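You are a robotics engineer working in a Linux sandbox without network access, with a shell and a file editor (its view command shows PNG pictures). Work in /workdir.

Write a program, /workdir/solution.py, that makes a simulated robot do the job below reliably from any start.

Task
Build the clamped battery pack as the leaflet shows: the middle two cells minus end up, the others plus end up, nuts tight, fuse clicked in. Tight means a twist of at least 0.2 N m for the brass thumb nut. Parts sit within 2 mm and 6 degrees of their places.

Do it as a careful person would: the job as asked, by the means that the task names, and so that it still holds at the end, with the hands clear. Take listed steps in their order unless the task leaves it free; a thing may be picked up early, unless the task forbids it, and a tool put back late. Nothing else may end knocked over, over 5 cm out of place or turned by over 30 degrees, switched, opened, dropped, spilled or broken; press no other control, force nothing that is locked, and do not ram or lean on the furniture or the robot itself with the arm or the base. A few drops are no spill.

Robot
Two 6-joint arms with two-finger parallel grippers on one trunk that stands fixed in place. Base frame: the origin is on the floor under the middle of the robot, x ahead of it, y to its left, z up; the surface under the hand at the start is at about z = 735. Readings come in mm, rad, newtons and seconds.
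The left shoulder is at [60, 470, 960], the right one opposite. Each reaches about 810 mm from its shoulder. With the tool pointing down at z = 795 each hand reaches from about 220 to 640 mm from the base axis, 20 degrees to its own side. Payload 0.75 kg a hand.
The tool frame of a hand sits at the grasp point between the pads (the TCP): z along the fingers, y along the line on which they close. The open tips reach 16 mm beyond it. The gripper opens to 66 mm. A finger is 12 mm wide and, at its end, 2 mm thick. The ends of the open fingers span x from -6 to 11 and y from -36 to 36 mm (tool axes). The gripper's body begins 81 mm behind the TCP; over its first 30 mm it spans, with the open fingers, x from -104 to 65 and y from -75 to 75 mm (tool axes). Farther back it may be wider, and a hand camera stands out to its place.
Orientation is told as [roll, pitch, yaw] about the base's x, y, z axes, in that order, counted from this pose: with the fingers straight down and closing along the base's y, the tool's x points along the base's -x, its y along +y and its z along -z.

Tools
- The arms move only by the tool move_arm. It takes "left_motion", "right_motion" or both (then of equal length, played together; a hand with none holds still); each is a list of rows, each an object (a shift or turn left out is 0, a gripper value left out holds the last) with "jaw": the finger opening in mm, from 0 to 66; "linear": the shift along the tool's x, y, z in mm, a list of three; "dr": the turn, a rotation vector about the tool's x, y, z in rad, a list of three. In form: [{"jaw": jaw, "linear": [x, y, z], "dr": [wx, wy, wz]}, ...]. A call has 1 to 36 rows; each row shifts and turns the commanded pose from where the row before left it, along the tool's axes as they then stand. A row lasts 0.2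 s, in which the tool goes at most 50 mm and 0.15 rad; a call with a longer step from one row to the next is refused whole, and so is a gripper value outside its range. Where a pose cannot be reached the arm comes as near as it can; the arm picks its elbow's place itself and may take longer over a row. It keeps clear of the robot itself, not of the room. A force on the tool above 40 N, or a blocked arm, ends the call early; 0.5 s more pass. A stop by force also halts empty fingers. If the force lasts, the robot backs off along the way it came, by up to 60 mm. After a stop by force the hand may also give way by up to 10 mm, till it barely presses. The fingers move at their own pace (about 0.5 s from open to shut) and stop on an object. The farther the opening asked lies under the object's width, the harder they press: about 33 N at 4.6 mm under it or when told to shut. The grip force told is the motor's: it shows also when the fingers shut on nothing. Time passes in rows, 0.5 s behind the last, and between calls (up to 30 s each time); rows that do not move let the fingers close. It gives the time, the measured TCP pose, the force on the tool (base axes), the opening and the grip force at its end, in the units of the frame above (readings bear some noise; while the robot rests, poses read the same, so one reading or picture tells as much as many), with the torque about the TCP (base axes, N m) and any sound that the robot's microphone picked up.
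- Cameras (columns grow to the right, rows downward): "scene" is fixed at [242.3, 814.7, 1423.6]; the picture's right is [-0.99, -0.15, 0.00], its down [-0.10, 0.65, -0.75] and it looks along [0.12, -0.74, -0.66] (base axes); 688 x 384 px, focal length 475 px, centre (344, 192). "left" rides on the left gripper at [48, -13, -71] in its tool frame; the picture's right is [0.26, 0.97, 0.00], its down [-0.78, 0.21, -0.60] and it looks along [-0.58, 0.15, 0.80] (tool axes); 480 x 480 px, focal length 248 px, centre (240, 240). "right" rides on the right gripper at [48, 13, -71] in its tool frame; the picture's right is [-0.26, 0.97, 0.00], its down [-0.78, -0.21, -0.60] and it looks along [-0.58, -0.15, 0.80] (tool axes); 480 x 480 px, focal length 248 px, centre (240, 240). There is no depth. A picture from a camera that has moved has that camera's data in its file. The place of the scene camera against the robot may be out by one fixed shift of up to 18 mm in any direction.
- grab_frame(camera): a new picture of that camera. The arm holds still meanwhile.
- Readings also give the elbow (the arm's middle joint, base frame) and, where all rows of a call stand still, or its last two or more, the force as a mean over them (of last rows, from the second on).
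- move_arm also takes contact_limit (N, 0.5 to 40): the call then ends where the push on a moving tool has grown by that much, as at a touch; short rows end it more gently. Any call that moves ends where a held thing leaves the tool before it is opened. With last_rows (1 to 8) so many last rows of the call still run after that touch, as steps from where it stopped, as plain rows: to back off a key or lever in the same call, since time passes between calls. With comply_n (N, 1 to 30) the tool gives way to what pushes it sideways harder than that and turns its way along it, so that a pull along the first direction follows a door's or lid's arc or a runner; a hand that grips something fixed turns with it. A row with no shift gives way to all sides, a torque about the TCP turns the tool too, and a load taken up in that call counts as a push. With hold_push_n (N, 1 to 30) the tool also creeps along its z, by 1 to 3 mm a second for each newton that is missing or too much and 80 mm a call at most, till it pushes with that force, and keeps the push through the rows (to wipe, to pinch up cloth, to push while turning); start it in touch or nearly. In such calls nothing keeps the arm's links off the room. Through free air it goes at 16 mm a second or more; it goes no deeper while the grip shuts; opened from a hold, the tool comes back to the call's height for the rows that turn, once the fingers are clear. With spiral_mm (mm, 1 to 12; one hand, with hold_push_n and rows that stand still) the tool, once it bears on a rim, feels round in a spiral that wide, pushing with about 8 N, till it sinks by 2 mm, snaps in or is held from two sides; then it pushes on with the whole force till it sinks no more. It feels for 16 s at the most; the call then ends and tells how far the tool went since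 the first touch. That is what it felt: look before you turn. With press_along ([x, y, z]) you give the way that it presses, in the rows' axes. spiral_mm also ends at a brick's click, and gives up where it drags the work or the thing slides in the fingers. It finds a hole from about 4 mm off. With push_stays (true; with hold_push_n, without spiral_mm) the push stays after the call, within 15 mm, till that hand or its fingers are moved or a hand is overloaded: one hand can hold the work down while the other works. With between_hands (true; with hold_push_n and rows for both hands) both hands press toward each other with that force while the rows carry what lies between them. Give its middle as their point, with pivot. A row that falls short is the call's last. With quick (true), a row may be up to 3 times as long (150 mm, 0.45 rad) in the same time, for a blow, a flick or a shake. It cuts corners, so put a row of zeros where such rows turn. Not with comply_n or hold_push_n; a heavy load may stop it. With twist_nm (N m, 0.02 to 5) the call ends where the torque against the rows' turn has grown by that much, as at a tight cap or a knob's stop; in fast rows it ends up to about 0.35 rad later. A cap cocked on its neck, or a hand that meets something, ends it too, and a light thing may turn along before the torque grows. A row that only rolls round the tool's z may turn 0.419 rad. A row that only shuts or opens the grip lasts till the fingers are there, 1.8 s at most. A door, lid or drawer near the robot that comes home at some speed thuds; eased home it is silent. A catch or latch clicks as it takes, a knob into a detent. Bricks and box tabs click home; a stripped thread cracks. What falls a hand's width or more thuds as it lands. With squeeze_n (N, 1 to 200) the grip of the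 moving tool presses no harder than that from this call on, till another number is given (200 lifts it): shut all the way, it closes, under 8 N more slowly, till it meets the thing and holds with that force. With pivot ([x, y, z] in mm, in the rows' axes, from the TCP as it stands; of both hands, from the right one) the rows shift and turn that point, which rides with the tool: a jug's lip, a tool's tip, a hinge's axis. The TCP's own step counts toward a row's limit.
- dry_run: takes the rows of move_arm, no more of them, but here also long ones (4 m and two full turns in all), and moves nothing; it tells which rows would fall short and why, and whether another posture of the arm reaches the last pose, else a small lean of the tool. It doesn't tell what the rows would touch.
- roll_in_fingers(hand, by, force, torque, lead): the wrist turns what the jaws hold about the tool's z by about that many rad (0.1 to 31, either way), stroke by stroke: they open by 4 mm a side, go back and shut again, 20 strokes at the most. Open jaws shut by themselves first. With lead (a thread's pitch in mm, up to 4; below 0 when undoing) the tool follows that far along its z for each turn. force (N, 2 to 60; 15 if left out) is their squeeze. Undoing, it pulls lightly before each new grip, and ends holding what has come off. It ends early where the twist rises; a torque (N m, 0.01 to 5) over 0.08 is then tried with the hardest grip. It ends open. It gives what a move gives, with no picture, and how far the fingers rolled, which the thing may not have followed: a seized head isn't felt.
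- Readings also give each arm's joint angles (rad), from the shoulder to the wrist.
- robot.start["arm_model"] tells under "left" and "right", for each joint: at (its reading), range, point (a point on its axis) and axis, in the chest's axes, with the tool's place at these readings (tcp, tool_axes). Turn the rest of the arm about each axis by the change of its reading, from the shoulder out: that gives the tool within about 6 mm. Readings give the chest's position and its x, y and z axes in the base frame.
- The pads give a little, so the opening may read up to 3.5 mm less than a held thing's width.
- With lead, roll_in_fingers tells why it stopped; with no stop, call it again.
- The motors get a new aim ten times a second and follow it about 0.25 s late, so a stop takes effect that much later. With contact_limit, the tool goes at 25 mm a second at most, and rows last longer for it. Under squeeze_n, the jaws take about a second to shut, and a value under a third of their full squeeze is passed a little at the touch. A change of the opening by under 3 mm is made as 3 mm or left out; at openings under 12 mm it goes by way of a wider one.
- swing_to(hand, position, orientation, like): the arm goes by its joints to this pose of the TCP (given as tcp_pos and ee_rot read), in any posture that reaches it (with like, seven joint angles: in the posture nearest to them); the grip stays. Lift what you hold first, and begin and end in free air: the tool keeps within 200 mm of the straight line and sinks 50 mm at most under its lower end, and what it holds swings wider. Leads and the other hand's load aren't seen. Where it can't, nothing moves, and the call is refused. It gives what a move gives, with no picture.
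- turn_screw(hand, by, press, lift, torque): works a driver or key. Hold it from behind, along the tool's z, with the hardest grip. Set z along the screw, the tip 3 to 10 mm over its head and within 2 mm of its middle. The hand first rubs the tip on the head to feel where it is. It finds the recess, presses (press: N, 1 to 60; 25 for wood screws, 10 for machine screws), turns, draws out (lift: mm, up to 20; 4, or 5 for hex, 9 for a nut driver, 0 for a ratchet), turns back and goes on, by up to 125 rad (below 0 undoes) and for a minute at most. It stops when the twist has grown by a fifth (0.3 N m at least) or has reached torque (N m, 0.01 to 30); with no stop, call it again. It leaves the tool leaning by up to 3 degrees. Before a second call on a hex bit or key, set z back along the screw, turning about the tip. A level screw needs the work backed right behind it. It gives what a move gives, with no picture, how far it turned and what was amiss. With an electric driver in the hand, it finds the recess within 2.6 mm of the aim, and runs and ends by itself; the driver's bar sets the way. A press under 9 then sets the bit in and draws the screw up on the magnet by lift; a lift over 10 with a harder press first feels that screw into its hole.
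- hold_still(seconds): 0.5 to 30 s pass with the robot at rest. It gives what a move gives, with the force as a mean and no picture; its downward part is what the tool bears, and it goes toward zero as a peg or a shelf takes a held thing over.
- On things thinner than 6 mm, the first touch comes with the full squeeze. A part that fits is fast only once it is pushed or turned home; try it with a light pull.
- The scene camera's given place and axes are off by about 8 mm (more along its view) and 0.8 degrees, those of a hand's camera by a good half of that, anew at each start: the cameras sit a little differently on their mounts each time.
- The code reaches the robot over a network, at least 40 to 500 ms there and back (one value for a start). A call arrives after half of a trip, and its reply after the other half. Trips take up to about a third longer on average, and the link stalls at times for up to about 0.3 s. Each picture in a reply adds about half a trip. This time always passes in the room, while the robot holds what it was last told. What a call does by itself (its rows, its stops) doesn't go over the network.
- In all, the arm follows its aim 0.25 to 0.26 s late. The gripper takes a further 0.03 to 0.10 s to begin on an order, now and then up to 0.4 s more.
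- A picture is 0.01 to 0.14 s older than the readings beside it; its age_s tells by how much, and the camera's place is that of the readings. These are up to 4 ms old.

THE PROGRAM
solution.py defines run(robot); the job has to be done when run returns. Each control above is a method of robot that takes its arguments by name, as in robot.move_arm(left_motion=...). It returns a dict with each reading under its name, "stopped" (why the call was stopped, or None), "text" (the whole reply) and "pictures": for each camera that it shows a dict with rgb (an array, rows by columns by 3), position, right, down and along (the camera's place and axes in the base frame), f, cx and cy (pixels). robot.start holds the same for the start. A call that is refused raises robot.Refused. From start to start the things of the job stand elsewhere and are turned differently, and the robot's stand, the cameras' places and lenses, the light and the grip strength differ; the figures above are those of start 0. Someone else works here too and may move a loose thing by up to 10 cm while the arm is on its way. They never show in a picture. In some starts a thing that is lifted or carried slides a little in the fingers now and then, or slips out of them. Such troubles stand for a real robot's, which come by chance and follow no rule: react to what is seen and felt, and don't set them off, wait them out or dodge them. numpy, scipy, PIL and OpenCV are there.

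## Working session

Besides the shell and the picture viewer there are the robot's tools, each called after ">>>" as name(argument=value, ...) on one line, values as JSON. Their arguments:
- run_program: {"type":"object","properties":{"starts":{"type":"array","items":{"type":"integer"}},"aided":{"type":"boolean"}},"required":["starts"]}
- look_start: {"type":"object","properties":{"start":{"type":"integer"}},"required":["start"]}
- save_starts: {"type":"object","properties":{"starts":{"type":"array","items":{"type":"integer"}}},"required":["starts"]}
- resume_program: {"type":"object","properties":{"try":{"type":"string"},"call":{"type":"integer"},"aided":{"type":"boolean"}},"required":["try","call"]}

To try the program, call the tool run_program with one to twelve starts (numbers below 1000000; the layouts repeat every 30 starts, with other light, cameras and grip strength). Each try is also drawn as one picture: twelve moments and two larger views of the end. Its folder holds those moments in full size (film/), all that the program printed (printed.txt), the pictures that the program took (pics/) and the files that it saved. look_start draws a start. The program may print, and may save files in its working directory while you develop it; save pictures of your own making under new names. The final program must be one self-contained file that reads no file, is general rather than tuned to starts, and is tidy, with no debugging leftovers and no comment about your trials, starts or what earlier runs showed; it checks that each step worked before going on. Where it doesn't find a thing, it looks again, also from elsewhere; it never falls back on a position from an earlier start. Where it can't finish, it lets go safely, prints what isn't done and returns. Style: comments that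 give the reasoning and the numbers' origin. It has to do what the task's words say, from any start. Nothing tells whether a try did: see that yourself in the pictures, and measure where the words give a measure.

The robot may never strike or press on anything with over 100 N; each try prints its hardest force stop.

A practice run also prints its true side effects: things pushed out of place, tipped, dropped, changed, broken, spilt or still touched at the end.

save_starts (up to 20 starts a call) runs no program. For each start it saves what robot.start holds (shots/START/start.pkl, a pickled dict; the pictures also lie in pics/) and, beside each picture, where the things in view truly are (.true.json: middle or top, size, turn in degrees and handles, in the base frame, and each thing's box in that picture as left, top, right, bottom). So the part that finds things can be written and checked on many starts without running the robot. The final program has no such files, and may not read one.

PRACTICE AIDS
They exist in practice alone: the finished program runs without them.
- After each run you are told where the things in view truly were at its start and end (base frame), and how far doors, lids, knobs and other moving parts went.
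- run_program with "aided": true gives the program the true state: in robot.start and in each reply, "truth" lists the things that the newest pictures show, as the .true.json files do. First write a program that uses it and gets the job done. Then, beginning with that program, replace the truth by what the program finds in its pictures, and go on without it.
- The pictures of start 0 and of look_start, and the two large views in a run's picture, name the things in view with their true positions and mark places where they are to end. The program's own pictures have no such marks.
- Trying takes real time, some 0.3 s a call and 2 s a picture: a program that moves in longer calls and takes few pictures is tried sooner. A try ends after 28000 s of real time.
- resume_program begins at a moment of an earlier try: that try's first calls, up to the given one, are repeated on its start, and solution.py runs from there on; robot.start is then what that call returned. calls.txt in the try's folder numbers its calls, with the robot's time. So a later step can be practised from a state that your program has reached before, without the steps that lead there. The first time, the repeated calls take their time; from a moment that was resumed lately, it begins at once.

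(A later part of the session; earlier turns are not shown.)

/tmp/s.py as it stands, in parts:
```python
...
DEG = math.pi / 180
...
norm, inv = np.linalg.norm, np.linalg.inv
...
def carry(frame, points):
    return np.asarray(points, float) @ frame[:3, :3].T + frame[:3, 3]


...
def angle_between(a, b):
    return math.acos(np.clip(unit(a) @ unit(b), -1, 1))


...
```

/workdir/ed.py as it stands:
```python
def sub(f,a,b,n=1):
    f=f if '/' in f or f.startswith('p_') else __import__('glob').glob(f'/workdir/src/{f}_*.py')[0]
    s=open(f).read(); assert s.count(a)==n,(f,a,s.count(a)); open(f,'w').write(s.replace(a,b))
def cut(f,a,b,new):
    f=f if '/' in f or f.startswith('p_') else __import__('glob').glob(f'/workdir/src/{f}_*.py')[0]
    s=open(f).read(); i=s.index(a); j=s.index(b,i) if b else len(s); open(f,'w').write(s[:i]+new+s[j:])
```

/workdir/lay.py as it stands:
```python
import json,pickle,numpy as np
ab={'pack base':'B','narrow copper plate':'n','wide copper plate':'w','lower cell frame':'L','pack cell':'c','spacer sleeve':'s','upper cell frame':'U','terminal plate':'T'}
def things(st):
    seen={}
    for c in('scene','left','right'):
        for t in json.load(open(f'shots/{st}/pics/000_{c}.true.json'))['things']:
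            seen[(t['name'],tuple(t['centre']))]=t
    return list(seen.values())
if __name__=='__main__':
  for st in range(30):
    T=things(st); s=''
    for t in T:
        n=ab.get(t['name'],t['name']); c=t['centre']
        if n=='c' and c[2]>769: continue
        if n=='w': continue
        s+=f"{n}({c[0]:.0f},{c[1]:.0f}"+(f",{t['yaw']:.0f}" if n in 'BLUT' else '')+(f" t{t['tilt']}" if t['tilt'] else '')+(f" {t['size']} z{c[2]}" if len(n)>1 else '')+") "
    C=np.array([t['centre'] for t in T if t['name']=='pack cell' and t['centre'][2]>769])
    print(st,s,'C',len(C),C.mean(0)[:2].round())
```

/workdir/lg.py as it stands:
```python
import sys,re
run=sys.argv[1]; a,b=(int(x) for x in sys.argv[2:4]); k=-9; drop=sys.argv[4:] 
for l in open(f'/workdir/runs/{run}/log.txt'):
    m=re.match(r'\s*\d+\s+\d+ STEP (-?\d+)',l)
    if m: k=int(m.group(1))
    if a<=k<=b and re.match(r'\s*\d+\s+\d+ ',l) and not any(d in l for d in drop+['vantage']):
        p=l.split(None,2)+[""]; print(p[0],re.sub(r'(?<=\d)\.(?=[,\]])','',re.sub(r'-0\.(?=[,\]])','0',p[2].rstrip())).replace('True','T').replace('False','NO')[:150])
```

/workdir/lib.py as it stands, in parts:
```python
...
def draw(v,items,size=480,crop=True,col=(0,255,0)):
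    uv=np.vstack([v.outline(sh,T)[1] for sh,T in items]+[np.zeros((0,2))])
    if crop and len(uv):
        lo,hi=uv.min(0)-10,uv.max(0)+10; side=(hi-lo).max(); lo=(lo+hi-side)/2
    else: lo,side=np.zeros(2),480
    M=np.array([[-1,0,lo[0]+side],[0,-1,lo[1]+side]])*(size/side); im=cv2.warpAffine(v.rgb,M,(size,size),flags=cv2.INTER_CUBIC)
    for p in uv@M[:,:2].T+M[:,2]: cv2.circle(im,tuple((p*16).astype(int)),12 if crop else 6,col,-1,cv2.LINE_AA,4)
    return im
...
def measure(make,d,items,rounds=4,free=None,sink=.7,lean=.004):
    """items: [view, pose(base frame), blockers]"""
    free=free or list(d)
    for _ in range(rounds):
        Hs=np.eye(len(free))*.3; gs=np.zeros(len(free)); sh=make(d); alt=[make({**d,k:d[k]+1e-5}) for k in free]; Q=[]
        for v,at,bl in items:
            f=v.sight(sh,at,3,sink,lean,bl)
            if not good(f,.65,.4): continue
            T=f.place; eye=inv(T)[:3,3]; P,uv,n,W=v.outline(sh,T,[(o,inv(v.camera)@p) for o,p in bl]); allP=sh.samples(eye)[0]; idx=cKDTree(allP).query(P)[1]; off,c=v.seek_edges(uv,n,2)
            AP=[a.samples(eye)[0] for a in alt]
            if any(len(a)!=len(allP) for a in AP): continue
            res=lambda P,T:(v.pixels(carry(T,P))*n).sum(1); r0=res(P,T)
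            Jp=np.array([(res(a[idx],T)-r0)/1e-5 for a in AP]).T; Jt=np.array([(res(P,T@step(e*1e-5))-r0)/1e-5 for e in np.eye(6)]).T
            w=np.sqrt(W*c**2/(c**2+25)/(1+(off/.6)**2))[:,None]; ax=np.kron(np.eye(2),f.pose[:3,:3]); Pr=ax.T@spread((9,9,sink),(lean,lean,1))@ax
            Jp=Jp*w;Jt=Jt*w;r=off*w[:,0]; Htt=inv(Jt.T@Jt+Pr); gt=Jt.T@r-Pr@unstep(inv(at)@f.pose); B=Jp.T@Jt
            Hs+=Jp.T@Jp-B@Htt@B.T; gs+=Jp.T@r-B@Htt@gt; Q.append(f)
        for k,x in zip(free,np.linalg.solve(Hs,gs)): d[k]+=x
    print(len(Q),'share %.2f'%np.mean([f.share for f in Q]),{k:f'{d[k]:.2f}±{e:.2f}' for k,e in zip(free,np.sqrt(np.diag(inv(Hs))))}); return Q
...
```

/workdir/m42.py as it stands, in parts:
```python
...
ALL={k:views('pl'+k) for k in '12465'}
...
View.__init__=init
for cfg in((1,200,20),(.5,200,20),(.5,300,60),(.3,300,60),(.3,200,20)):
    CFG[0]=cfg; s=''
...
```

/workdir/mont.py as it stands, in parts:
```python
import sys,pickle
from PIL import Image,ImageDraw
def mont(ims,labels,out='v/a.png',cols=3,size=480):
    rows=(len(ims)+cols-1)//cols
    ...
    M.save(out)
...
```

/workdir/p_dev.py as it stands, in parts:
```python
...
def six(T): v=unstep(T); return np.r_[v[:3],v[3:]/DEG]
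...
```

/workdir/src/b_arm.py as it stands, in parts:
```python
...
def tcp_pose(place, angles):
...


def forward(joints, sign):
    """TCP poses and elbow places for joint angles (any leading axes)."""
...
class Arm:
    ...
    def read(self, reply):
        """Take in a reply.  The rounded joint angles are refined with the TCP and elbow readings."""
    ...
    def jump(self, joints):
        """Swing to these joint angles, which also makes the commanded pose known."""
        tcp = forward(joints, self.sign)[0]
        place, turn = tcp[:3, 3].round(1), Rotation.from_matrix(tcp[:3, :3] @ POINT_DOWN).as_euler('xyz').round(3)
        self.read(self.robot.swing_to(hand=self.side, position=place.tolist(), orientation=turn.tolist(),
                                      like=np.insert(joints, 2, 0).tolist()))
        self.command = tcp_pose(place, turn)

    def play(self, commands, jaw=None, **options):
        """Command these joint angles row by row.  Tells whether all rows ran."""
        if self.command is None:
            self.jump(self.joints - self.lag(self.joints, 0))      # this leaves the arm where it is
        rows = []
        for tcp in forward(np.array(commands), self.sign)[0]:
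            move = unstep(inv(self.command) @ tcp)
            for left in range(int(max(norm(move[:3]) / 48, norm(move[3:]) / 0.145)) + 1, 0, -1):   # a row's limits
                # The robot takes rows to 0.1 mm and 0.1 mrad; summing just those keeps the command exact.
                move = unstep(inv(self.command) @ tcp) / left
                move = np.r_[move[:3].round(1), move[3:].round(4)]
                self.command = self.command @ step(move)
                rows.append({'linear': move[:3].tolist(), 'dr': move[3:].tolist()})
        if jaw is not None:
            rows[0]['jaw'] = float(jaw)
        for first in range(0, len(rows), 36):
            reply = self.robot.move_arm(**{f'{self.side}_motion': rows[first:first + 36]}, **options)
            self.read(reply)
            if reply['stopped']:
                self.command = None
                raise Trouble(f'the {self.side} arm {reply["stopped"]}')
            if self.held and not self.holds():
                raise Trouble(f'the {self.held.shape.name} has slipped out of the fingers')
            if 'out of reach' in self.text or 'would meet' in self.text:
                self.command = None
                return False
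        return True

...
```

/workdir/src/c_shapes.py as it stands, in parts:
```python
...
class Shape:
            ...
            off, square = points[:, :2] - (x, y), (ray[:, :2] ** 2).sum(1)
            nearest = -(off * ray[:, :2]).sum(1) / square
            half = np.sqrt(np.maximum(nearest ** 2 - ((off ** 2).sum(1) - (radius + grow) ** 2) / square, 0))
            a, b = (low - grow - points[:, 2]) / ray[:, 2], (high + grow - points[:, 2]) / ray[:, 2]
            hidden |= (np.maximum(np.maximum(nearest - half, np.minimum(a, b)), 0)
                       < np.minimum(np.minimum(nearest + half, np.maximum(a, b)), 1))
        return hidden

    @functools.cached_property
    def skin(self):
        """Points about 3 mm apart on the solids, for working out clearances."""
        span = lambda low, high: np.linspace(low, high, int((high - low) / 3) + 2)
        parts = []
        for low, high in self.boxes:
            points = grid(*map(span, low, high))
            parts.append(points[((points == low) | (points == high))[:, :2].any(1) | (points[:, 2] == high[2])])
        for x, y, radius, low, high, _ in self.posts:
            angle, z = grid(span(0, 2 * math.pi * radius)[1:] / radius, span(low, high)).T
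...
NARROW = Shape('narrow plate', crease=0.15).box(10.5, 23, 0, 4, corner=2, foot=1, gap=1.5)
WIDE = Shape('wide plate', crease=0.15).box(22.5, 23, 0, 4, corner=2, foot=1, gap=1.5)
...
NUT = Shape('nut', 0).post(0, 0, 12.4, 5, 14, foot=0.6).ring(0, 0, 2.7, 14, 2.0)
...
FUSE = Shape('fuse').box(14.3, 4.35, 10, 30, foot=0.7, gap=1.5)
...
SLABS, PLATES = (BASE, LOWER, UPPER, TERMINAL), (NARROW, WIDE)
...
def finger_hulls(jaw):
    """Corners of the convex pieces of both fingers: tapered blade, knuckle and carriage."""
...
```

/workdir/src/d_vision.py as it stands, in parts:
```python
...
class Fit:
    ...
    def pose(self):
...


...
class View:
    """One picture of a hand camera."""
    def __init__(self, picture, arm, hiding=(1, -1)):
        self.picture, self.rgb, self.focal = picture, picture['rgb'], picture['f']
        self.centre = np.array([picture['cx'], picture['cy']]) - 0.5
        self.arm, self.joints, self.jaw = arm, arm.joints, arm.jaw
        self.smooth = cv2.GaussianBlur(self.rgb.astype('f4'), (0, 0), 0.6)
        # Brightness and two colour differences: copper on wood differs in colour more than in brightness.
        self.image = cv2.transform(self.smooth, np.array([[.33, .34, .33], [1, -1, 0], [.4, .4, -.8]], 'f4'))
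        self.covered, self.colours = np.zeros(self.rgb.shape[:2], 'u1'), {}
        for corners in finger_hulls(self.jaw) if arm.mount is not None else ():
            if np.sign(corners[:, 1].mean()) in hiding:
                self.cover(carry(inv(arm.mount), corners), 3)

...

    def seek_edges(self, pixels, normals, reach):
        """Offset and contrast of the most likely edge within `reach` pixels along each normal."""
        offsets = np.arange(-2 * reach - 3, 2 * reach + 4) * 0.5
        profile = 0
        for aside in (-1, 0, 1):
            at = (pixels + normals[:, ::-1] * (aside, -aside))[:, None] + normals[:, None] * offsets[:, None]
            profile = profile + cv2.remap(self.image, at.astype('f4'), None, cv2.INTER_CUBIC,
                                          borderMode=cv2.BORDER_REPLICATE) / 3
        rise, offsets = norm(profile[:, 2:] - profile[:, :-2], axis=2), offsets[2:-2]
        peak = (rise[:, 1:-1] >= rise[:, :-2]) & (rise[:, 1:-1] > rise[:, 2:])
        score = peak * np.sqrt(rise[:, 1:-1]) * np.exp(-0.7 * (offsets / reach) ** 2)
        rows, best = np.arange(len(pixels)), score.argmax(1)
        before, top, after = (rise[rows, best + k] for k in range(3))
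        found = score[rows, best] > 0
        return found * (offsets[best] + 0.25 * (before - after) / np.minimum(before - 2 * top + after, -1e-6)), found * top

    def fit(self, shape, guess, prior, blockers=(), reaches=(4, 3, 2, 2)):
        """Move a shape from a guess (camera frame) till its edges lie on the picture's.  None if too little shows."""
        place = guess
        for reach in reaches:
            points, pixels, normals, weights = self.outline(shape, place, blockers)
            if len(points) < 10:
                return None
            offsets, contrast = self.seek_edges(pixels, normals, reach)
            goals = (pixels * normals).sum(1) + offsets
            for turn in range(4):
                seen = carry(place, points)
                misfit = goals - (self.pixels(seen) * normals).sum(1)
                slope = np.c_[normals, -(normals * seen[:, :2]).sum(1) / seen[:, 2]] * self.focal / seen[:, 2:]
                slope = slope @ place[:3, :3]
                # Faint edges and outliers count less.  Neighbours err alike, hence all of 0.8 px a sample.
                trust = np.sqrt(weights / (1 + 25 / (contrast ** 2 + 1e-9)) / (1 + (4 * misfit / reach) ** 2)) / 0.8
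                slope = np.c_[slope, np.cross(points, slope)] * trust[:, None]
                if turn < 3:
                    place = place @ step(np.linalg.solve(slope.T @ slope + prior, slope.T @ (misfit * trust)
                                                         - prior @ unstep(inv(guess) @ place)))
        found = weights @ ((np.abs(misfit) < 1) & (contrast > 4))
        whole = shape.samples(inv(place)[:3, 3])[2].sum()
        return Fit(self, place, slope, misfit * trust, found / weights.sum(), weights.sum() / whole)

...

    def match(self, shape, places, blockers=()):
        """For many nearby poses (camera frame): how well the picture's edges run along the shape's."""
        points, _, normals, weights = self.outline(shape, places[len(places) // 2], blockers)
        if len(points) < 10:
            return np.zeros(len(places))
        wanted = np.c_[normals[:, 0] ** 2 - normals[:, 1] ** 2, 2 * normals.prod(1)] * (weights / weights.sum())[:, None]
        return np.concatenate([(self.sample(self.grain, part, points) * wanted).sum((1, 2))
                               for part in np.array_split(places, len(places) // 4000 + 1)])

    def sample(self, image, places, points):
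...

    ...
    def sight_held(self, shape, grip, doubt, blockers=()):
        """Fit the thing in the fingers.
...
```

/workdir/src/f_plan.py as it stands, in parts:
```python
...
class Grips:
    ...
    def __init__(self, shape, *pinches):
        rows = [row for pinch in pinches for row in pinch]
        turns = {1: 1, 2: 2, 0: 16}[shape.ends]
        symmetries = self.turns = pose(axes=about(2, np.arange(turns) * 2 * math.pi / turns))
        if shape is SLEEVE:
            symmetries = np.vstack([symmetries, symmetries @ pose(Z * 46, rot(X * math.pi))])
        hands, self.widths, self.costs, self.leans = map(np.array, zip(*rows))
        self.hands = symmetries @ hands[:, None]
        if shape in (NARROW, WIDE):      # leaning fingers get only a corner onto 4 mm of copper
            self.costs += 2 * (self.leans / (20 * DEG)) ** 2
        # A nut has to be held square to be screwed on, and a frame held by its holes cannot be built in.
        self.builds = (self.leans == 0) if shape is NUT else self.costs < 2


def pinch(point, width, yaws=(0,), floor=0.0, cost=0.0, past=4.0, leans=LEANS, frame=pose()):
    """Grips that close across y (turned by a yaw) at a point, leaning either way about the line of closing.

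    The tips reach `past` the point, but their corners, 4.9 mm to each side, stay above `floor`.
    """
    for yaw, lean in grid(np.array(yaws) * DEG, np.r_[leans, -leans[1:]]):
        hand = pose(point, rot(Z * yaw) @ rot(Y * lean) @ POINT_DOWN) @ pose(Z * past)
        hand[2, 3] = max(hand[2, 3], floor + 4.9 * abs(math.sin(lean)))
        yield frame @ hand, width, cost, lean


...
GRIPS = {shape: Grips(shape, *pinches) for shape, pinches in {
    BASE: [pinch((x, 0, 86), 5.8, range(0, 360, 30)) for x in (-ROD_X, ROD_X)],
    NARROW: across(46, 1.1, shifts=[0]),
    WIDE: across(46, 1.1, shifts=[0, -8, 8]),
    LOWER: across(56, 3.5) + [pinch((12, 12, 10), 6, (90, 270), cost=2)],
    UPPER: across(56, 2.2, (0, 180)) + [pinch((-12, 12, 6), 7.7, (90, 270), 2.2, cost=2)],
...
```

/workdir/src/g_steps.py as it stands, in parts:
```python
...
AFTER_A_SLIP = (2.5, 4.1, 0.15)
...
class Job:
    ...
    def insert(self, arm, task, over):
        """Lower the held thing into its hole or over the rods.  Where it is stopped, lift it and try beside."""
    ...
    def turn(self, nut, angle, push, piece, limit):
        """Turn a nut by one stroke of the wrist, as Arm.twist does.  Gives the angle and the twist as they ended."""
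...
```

```bash
cd /workdir && export OMP_NUM_THREADS=1 OPENBLAS_NUM_THREADS=1; python3 - <<'E'
s=open('m42.py').read(); s=s[:s.index('for cfg in')]
s+='''
CFG[0]=(.5,200,20); ims=[];N=[]
for k,sh in(('2',WIDE),('4',NARROW),('5',NARROW)):
    g0=None;c=0
    for n,v in ALL[k].items():
        if v.held and v.held[0] is sh and c<4:
            if g0 is None: g0=pose(v.held[1][:3,3],np.round(v.held[1][:3,:3]))
            c+=1; f=v.sight_held(sh,g0,AFTER_A_SLIP); t=six(inv(v.arm.hand)@f.pose@inv(g0))[4]; vv=View(v.picture,v.arm,[]); ims.append(draw(vv,[(sh,f.place)],360)); N.append('%s:%d t%.1f s%.2f'%(k,n,t,f.share))
mont(ims,N,'v/a.png',4,360)
'''
exec(s)
E
```

```text
(no output)
```

View /workdir/v/a.png

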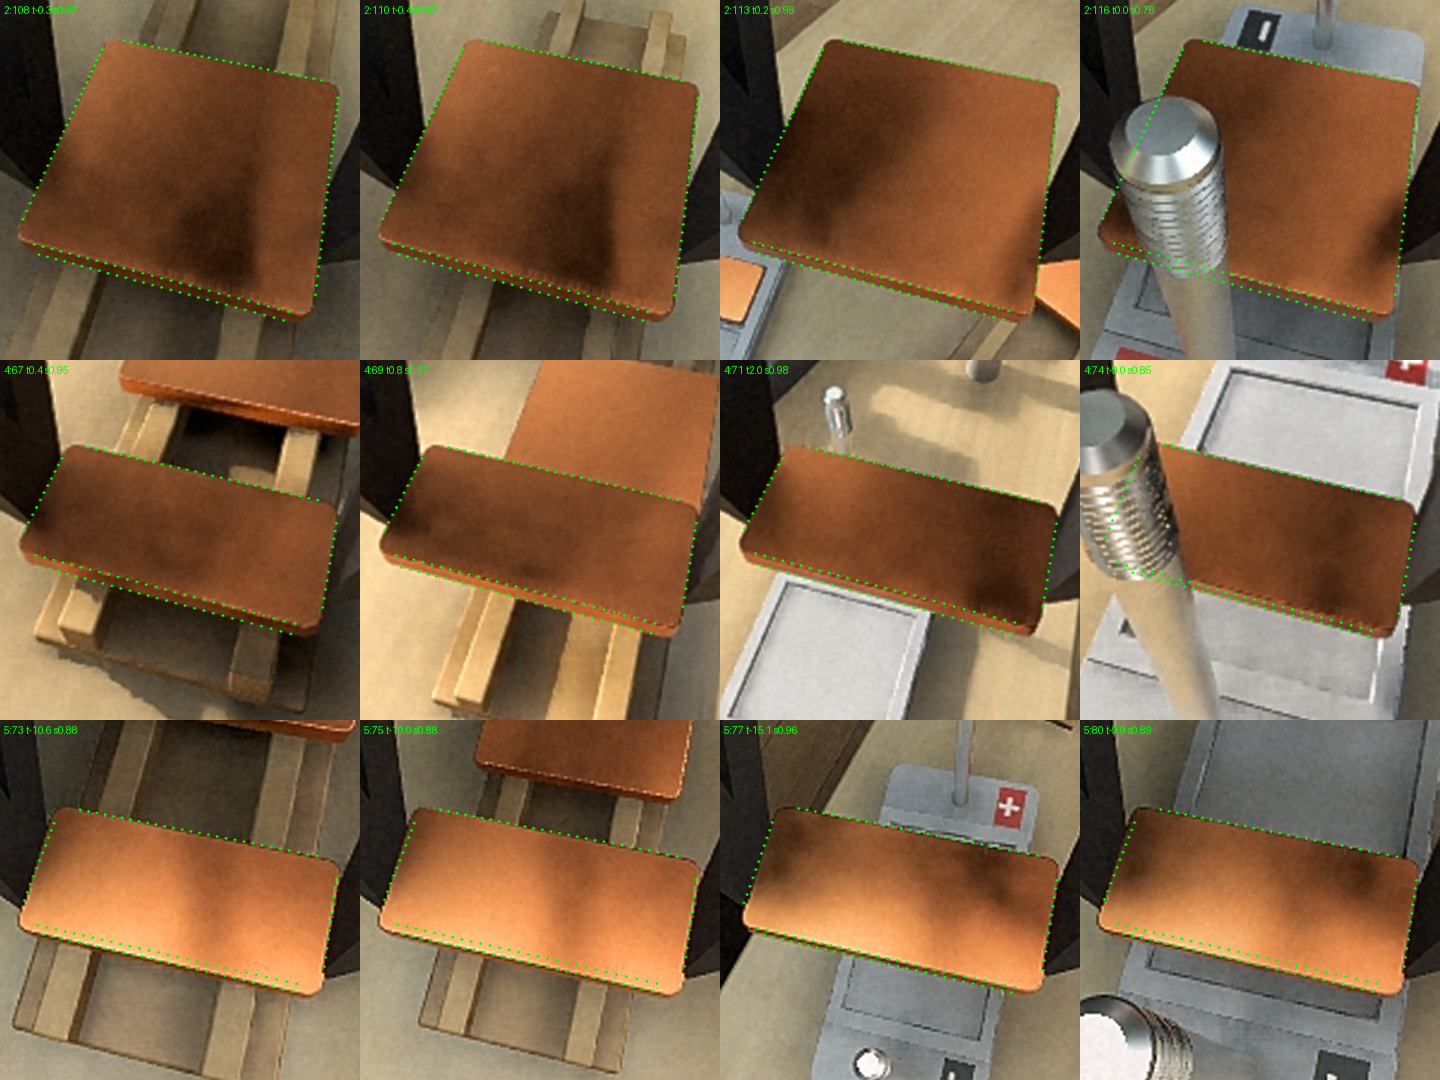

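```bash
cd /workdir && export OMP_NUM_THREADS=1 OPENBLAS_NUM_THREADS=1; python3 - <<'E'
from ed import *
# ---- vision
cut('d',"        # Brightness and two colour differences","        for corners in finger_hulls(self.jaw)","""        self.covered, self.colours, self.images = np.zeros(self.rgb.shape[:2], 'u1'), {}, {}
""")
sub('d','''    def seek_edges(self, pixels, normals, reach):''','''    def edge_images(self, shape):
        """The channels in which to look for a shape's edges, and the grain of those.

        The grain is the edge's direction at each pixel, as cosine and sine of twice its angle; it fades where there is none.
        """
        copper = shape in PLATES
        if copper not in self.images:
            # Brightness and two colour differences.  Copper has dark sides and reflections, so there the hue counts most.
            image = cv2.transform(self.smooth, np.array([[.33, .34, .33], [1, -1, 0], [.4, .4, -.8]], 'f4'))
            if copper:
                image = np.dstack([image[..., :2] / 2, 200 * image[..., 1] / (self.smooth[..., :2].sum(2) + 20)])
            blurred = cv2.GaussianBlur(image, (0, 0), 1.0)
            across, down = cv2.Sobel(blurred, -1, 1, 0) / 8, cv2.Sobel(blurred, -1, 0, 1) / 8
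            xx, yy, xy = (across ** 2).sum(2), (down ** 2).sum(2), (across * down).sum(2)
            self.images[copper] = image, np.dstack([xx - yy, 2 * xy]) * ((1 - self.covered) / (xx + yy + 6))[..., None]
        return self.images[copper]

    def seek_edges(self, shape, pixels, normals, reach):''')
sub('d',"cv2.remap(self.image, at.astype","cv2.remap(self.edge_images(shape)[0], at.astype")
sub('d',"self.seek_edges(pixels, normals, reach)","self.seek_edges(shape, pixels, normals, reach)")
cut('d',"    @functools.cached_property\n    def grain","    def match","")
sub('d',"self.sample(self.grain, part, points)","self.sample(self.edge_images(shape)[1], part, points)")
sub('/workdir/lib.py',"v.seek_edges(uv,n,2)","v.seek_edges(sh,uv,n,2)")
# ---- arm
cut('b',"        self.read(self.robot.swing_to(","    def play(",'''        try:
            self.read(self.robot.swing_to(hand=self.side, position=place.tolist(), orientation=turn.tolist(),
                                          like=np.insert(joints, 2, 0).tolist()))
            self.command = tcp_pose(place, turn)
        except self.robot.Refused:       # the reading is then the best guess at it
            self.command = forward(self.joints, self.sign)[0]

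''')
# ---- grips
cut('f',"        if shape in (NARROW, WIDE):","def pinch(",'''        # A nut has to be held square to be screwed on, and a frame held by its holes cannot be built in.
        self.builds = (self.leans == 0) if shape is NUT else self.costs < 2
        if shape in PLATES:      # leaning fingers get only a corner onto 4 mm of copper
            self.costs += 2 * (self.leans / (20 * DEG)) ** 2
            self.builds &= np.abs(self.leans) < 20 * DEG
        if shape is FUSE:        # the camera looks 27 degrees off the fingers; from straight above, no tilt shows
            self.costs += 4 * np.exp(-((self.leans - 27 * DEG) / (18 * DEG)) ** 2)


''')
sub('f',"""    NARROW: across(46, 1.1, shifts=[0]),
    WIDE: across(46, 1.1, shifts=[0, -8, 8]),
""","""    # On the rack the fingertips can reach past a plate's underside, which holds it far better.
    NARROW: [pinch((0, 0, 0), 46, floor=floor, cost=cost) for floor, cost in ((-1.2, 0), (0.6, 1.5))],
    WIDE: [pinch((x, 0, 0), 46, floor=floor, cost=cost + abs(x) / 20) for floor, cost in ((-1.2, 0), (0.6, 1.5)) for x in (0, -8, 8)],
""")
E
python3 - <<'E'
from lib import *
g=GRIPS[FUSE]
for k in range(len(g.costs)):
    if g.widths[k]>20 and g.costs[k]<5 and abs(abs(g.leans[k])/DEG-26)<1:
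        h=g.hands[k,0]; cam=carry(h,[44.7,0,-86.7]); print(g.leans[k]/DEG,g.costs[k].round(2),angle_between(cam-h[:3,3],Z)/DEG)
E
```

```text
26.0 4.49 1.2743162050725405
-26.0 0.5 53.2743162050725
-26.0 1.5 53.2743162050725
```

```bash
cd /workdir && export OMP_NUM_THREADS=1 OPENBLAS_NUM_THREADS=1; for s in 1 2 3 4 5 6; do python3 lg.py 018_start$s 0 13 | awk '/miss/{m=$3} /seated (narr|wide)/{printf "%s%s %s; ", (m?"\n  miss" m " ":""), substr($3,1,9), $4; m=""}'; done; echo; python3 - <<'E'
from lay import things
print({(t['name'][:6],t['centre'][2],t['tilt']) for s in range(30) for t in things(s)})
E
```

```text
  miss[-0.2,0,3.8] narr:1.00 [-0.5,-0.1,0]; narr:1.00 [-0.2,-0.1,-0.8]; 
  miss[-0.5,0.4,4.7] wide:1.00 [0,-0.2,0.1]; wide:1.00 [0.2,-0.3,-0.3]; 
  miss[0.2,-0.3,4.3] wide:0.81 [-0.2,-0.2,-0.1]; wide:1.00 [-0.2,-0.2,-0.6]; 
  miss[0.4,-0.2,2.3] narr:0.61 [0,-0.2,-0.1]; narr:1.00 [-0.1,-0.2,-0.2]; 
  miss[0.3,0.5,5] narr:1.00 [-0.4,0.4,0]; narr:0.97 [-0.2,0.4,-1]; 
  miss[-0.3,-0.1,5.5] wide:1.00 [-0.3,-0.3,0]; wide:0.96 [-1,-0.4,0.3]; 
  miss[-0.1,-0.5,3.1] wide:0.99 [0.6,-0.3,-0.1]; wide:1.00 [0.6,-0.3,-0.6]; 
  miss[0.4,-1.7,4.3] narr:0.95 [0.3,-1.7,0.1]; narr:0.98 [0.8,-0.3,-1.5]; 
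  miss[-0.3,-0.4,3.6] narr:0.98 [0.2,0.6,0]; narr:1.00 [0.3,0.7,-0.1]; 
  miss[-0.1,-0.2,4.4] wide:0.95 [-0.3,0.7,0]; wide:0.96 [0.6,-0.5,0.7]; 
  miss[-0.3,0.3,5.1] wide:0.96 [-0.5,-0.6,0.3]; wide:0.96 [-1,-0.7,2.1]; 
  miss[1.4,1.3,8.7] narr:0.90 [1.1,-0.1,0.1]; 
  miss[0.1,0,4.7] narr:0.92 [1.9,0.2,0]; 
  miss[2,-0.6,2.3] narr:0.92 [-1,0.1,-0.1]; 
  miss[0.2,0.2,3.5] narr:0.98 [-3.3,0.1,0.1]; narr:1.00 [0.1,0.5,-0.1]; 
  miss[-0.3,0.3,4.7] narr:1.00 [0,0.3,0]; narr:0.98 [-0.8,-0.7,2.2]; 
  miss[-0.4,0.5,3] wide:0.95 [-0.4,0.8,0.1]; wide:0.98 [1.5,0.6,3.2]; 
  miss[-0.2,-0.3,3.8] wide:0.98 [0,0,0.1]; wide:0.97 [-0.9,-0.8,1.5]; 
  miss[0.1,-0.2,4.5] narr:0.98 [-0.1,-0.8,0.1]; narr:0.99 [-0.9,-0.9,2.3]; 
  miss[0.3,0.4,2.7] narr:0.96 [0.3,0.2,-0.1]; narr:0.73 [-0.4,0.4,1.6]; 
  miss[0.2,0.1,4.2] wide:1.00 [0.4,-0.1,0]; wide:1.00 [0.3,0,-0.8]; 
  miss[-24.2,34.9,43.3] wide:1.00 [0.8,0.5,0.4]; 
  miss[-0.1,0.3,7.7] narr:0.92 [0.2,0.2,-0.1]; narr:1.00 [0.1,0.1,-0.6]; 
  miss[0.1,-0.1,4] narr:1.00 [-0.2,0.2,0]; narr:0.99 [-1.1,-0.8,2.3]; 
  miss[0.4,0.4,3.9] wide:0.96 [-0.3,-0.1,0]; wide:0.94 [0.8,-0.2,1]; 
  miss[-0.5,-0.1,3.4] wide:1.00 [0,0.1,0]; wide:1.00 [0.1,0.2,-1.1]; 
  miss[0.3,0,4.9] narr:1.00 [-0.3,0.2,0]; narr:1.00 [0,0.2,-1]; 
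{('pack b', 786.0, 0), ('spacer', 758.0, 0), ('pack c', 771.0, 0), ('pack c', 771.0, 180), ('pack c', 767.0, 0), ('upper ', 740.0, 0), ('narrow', 749.0, 0), ('wide c', 749.0, 0), ('lower ', 741.0, 0), ('termin', 744.0, 0)}
```

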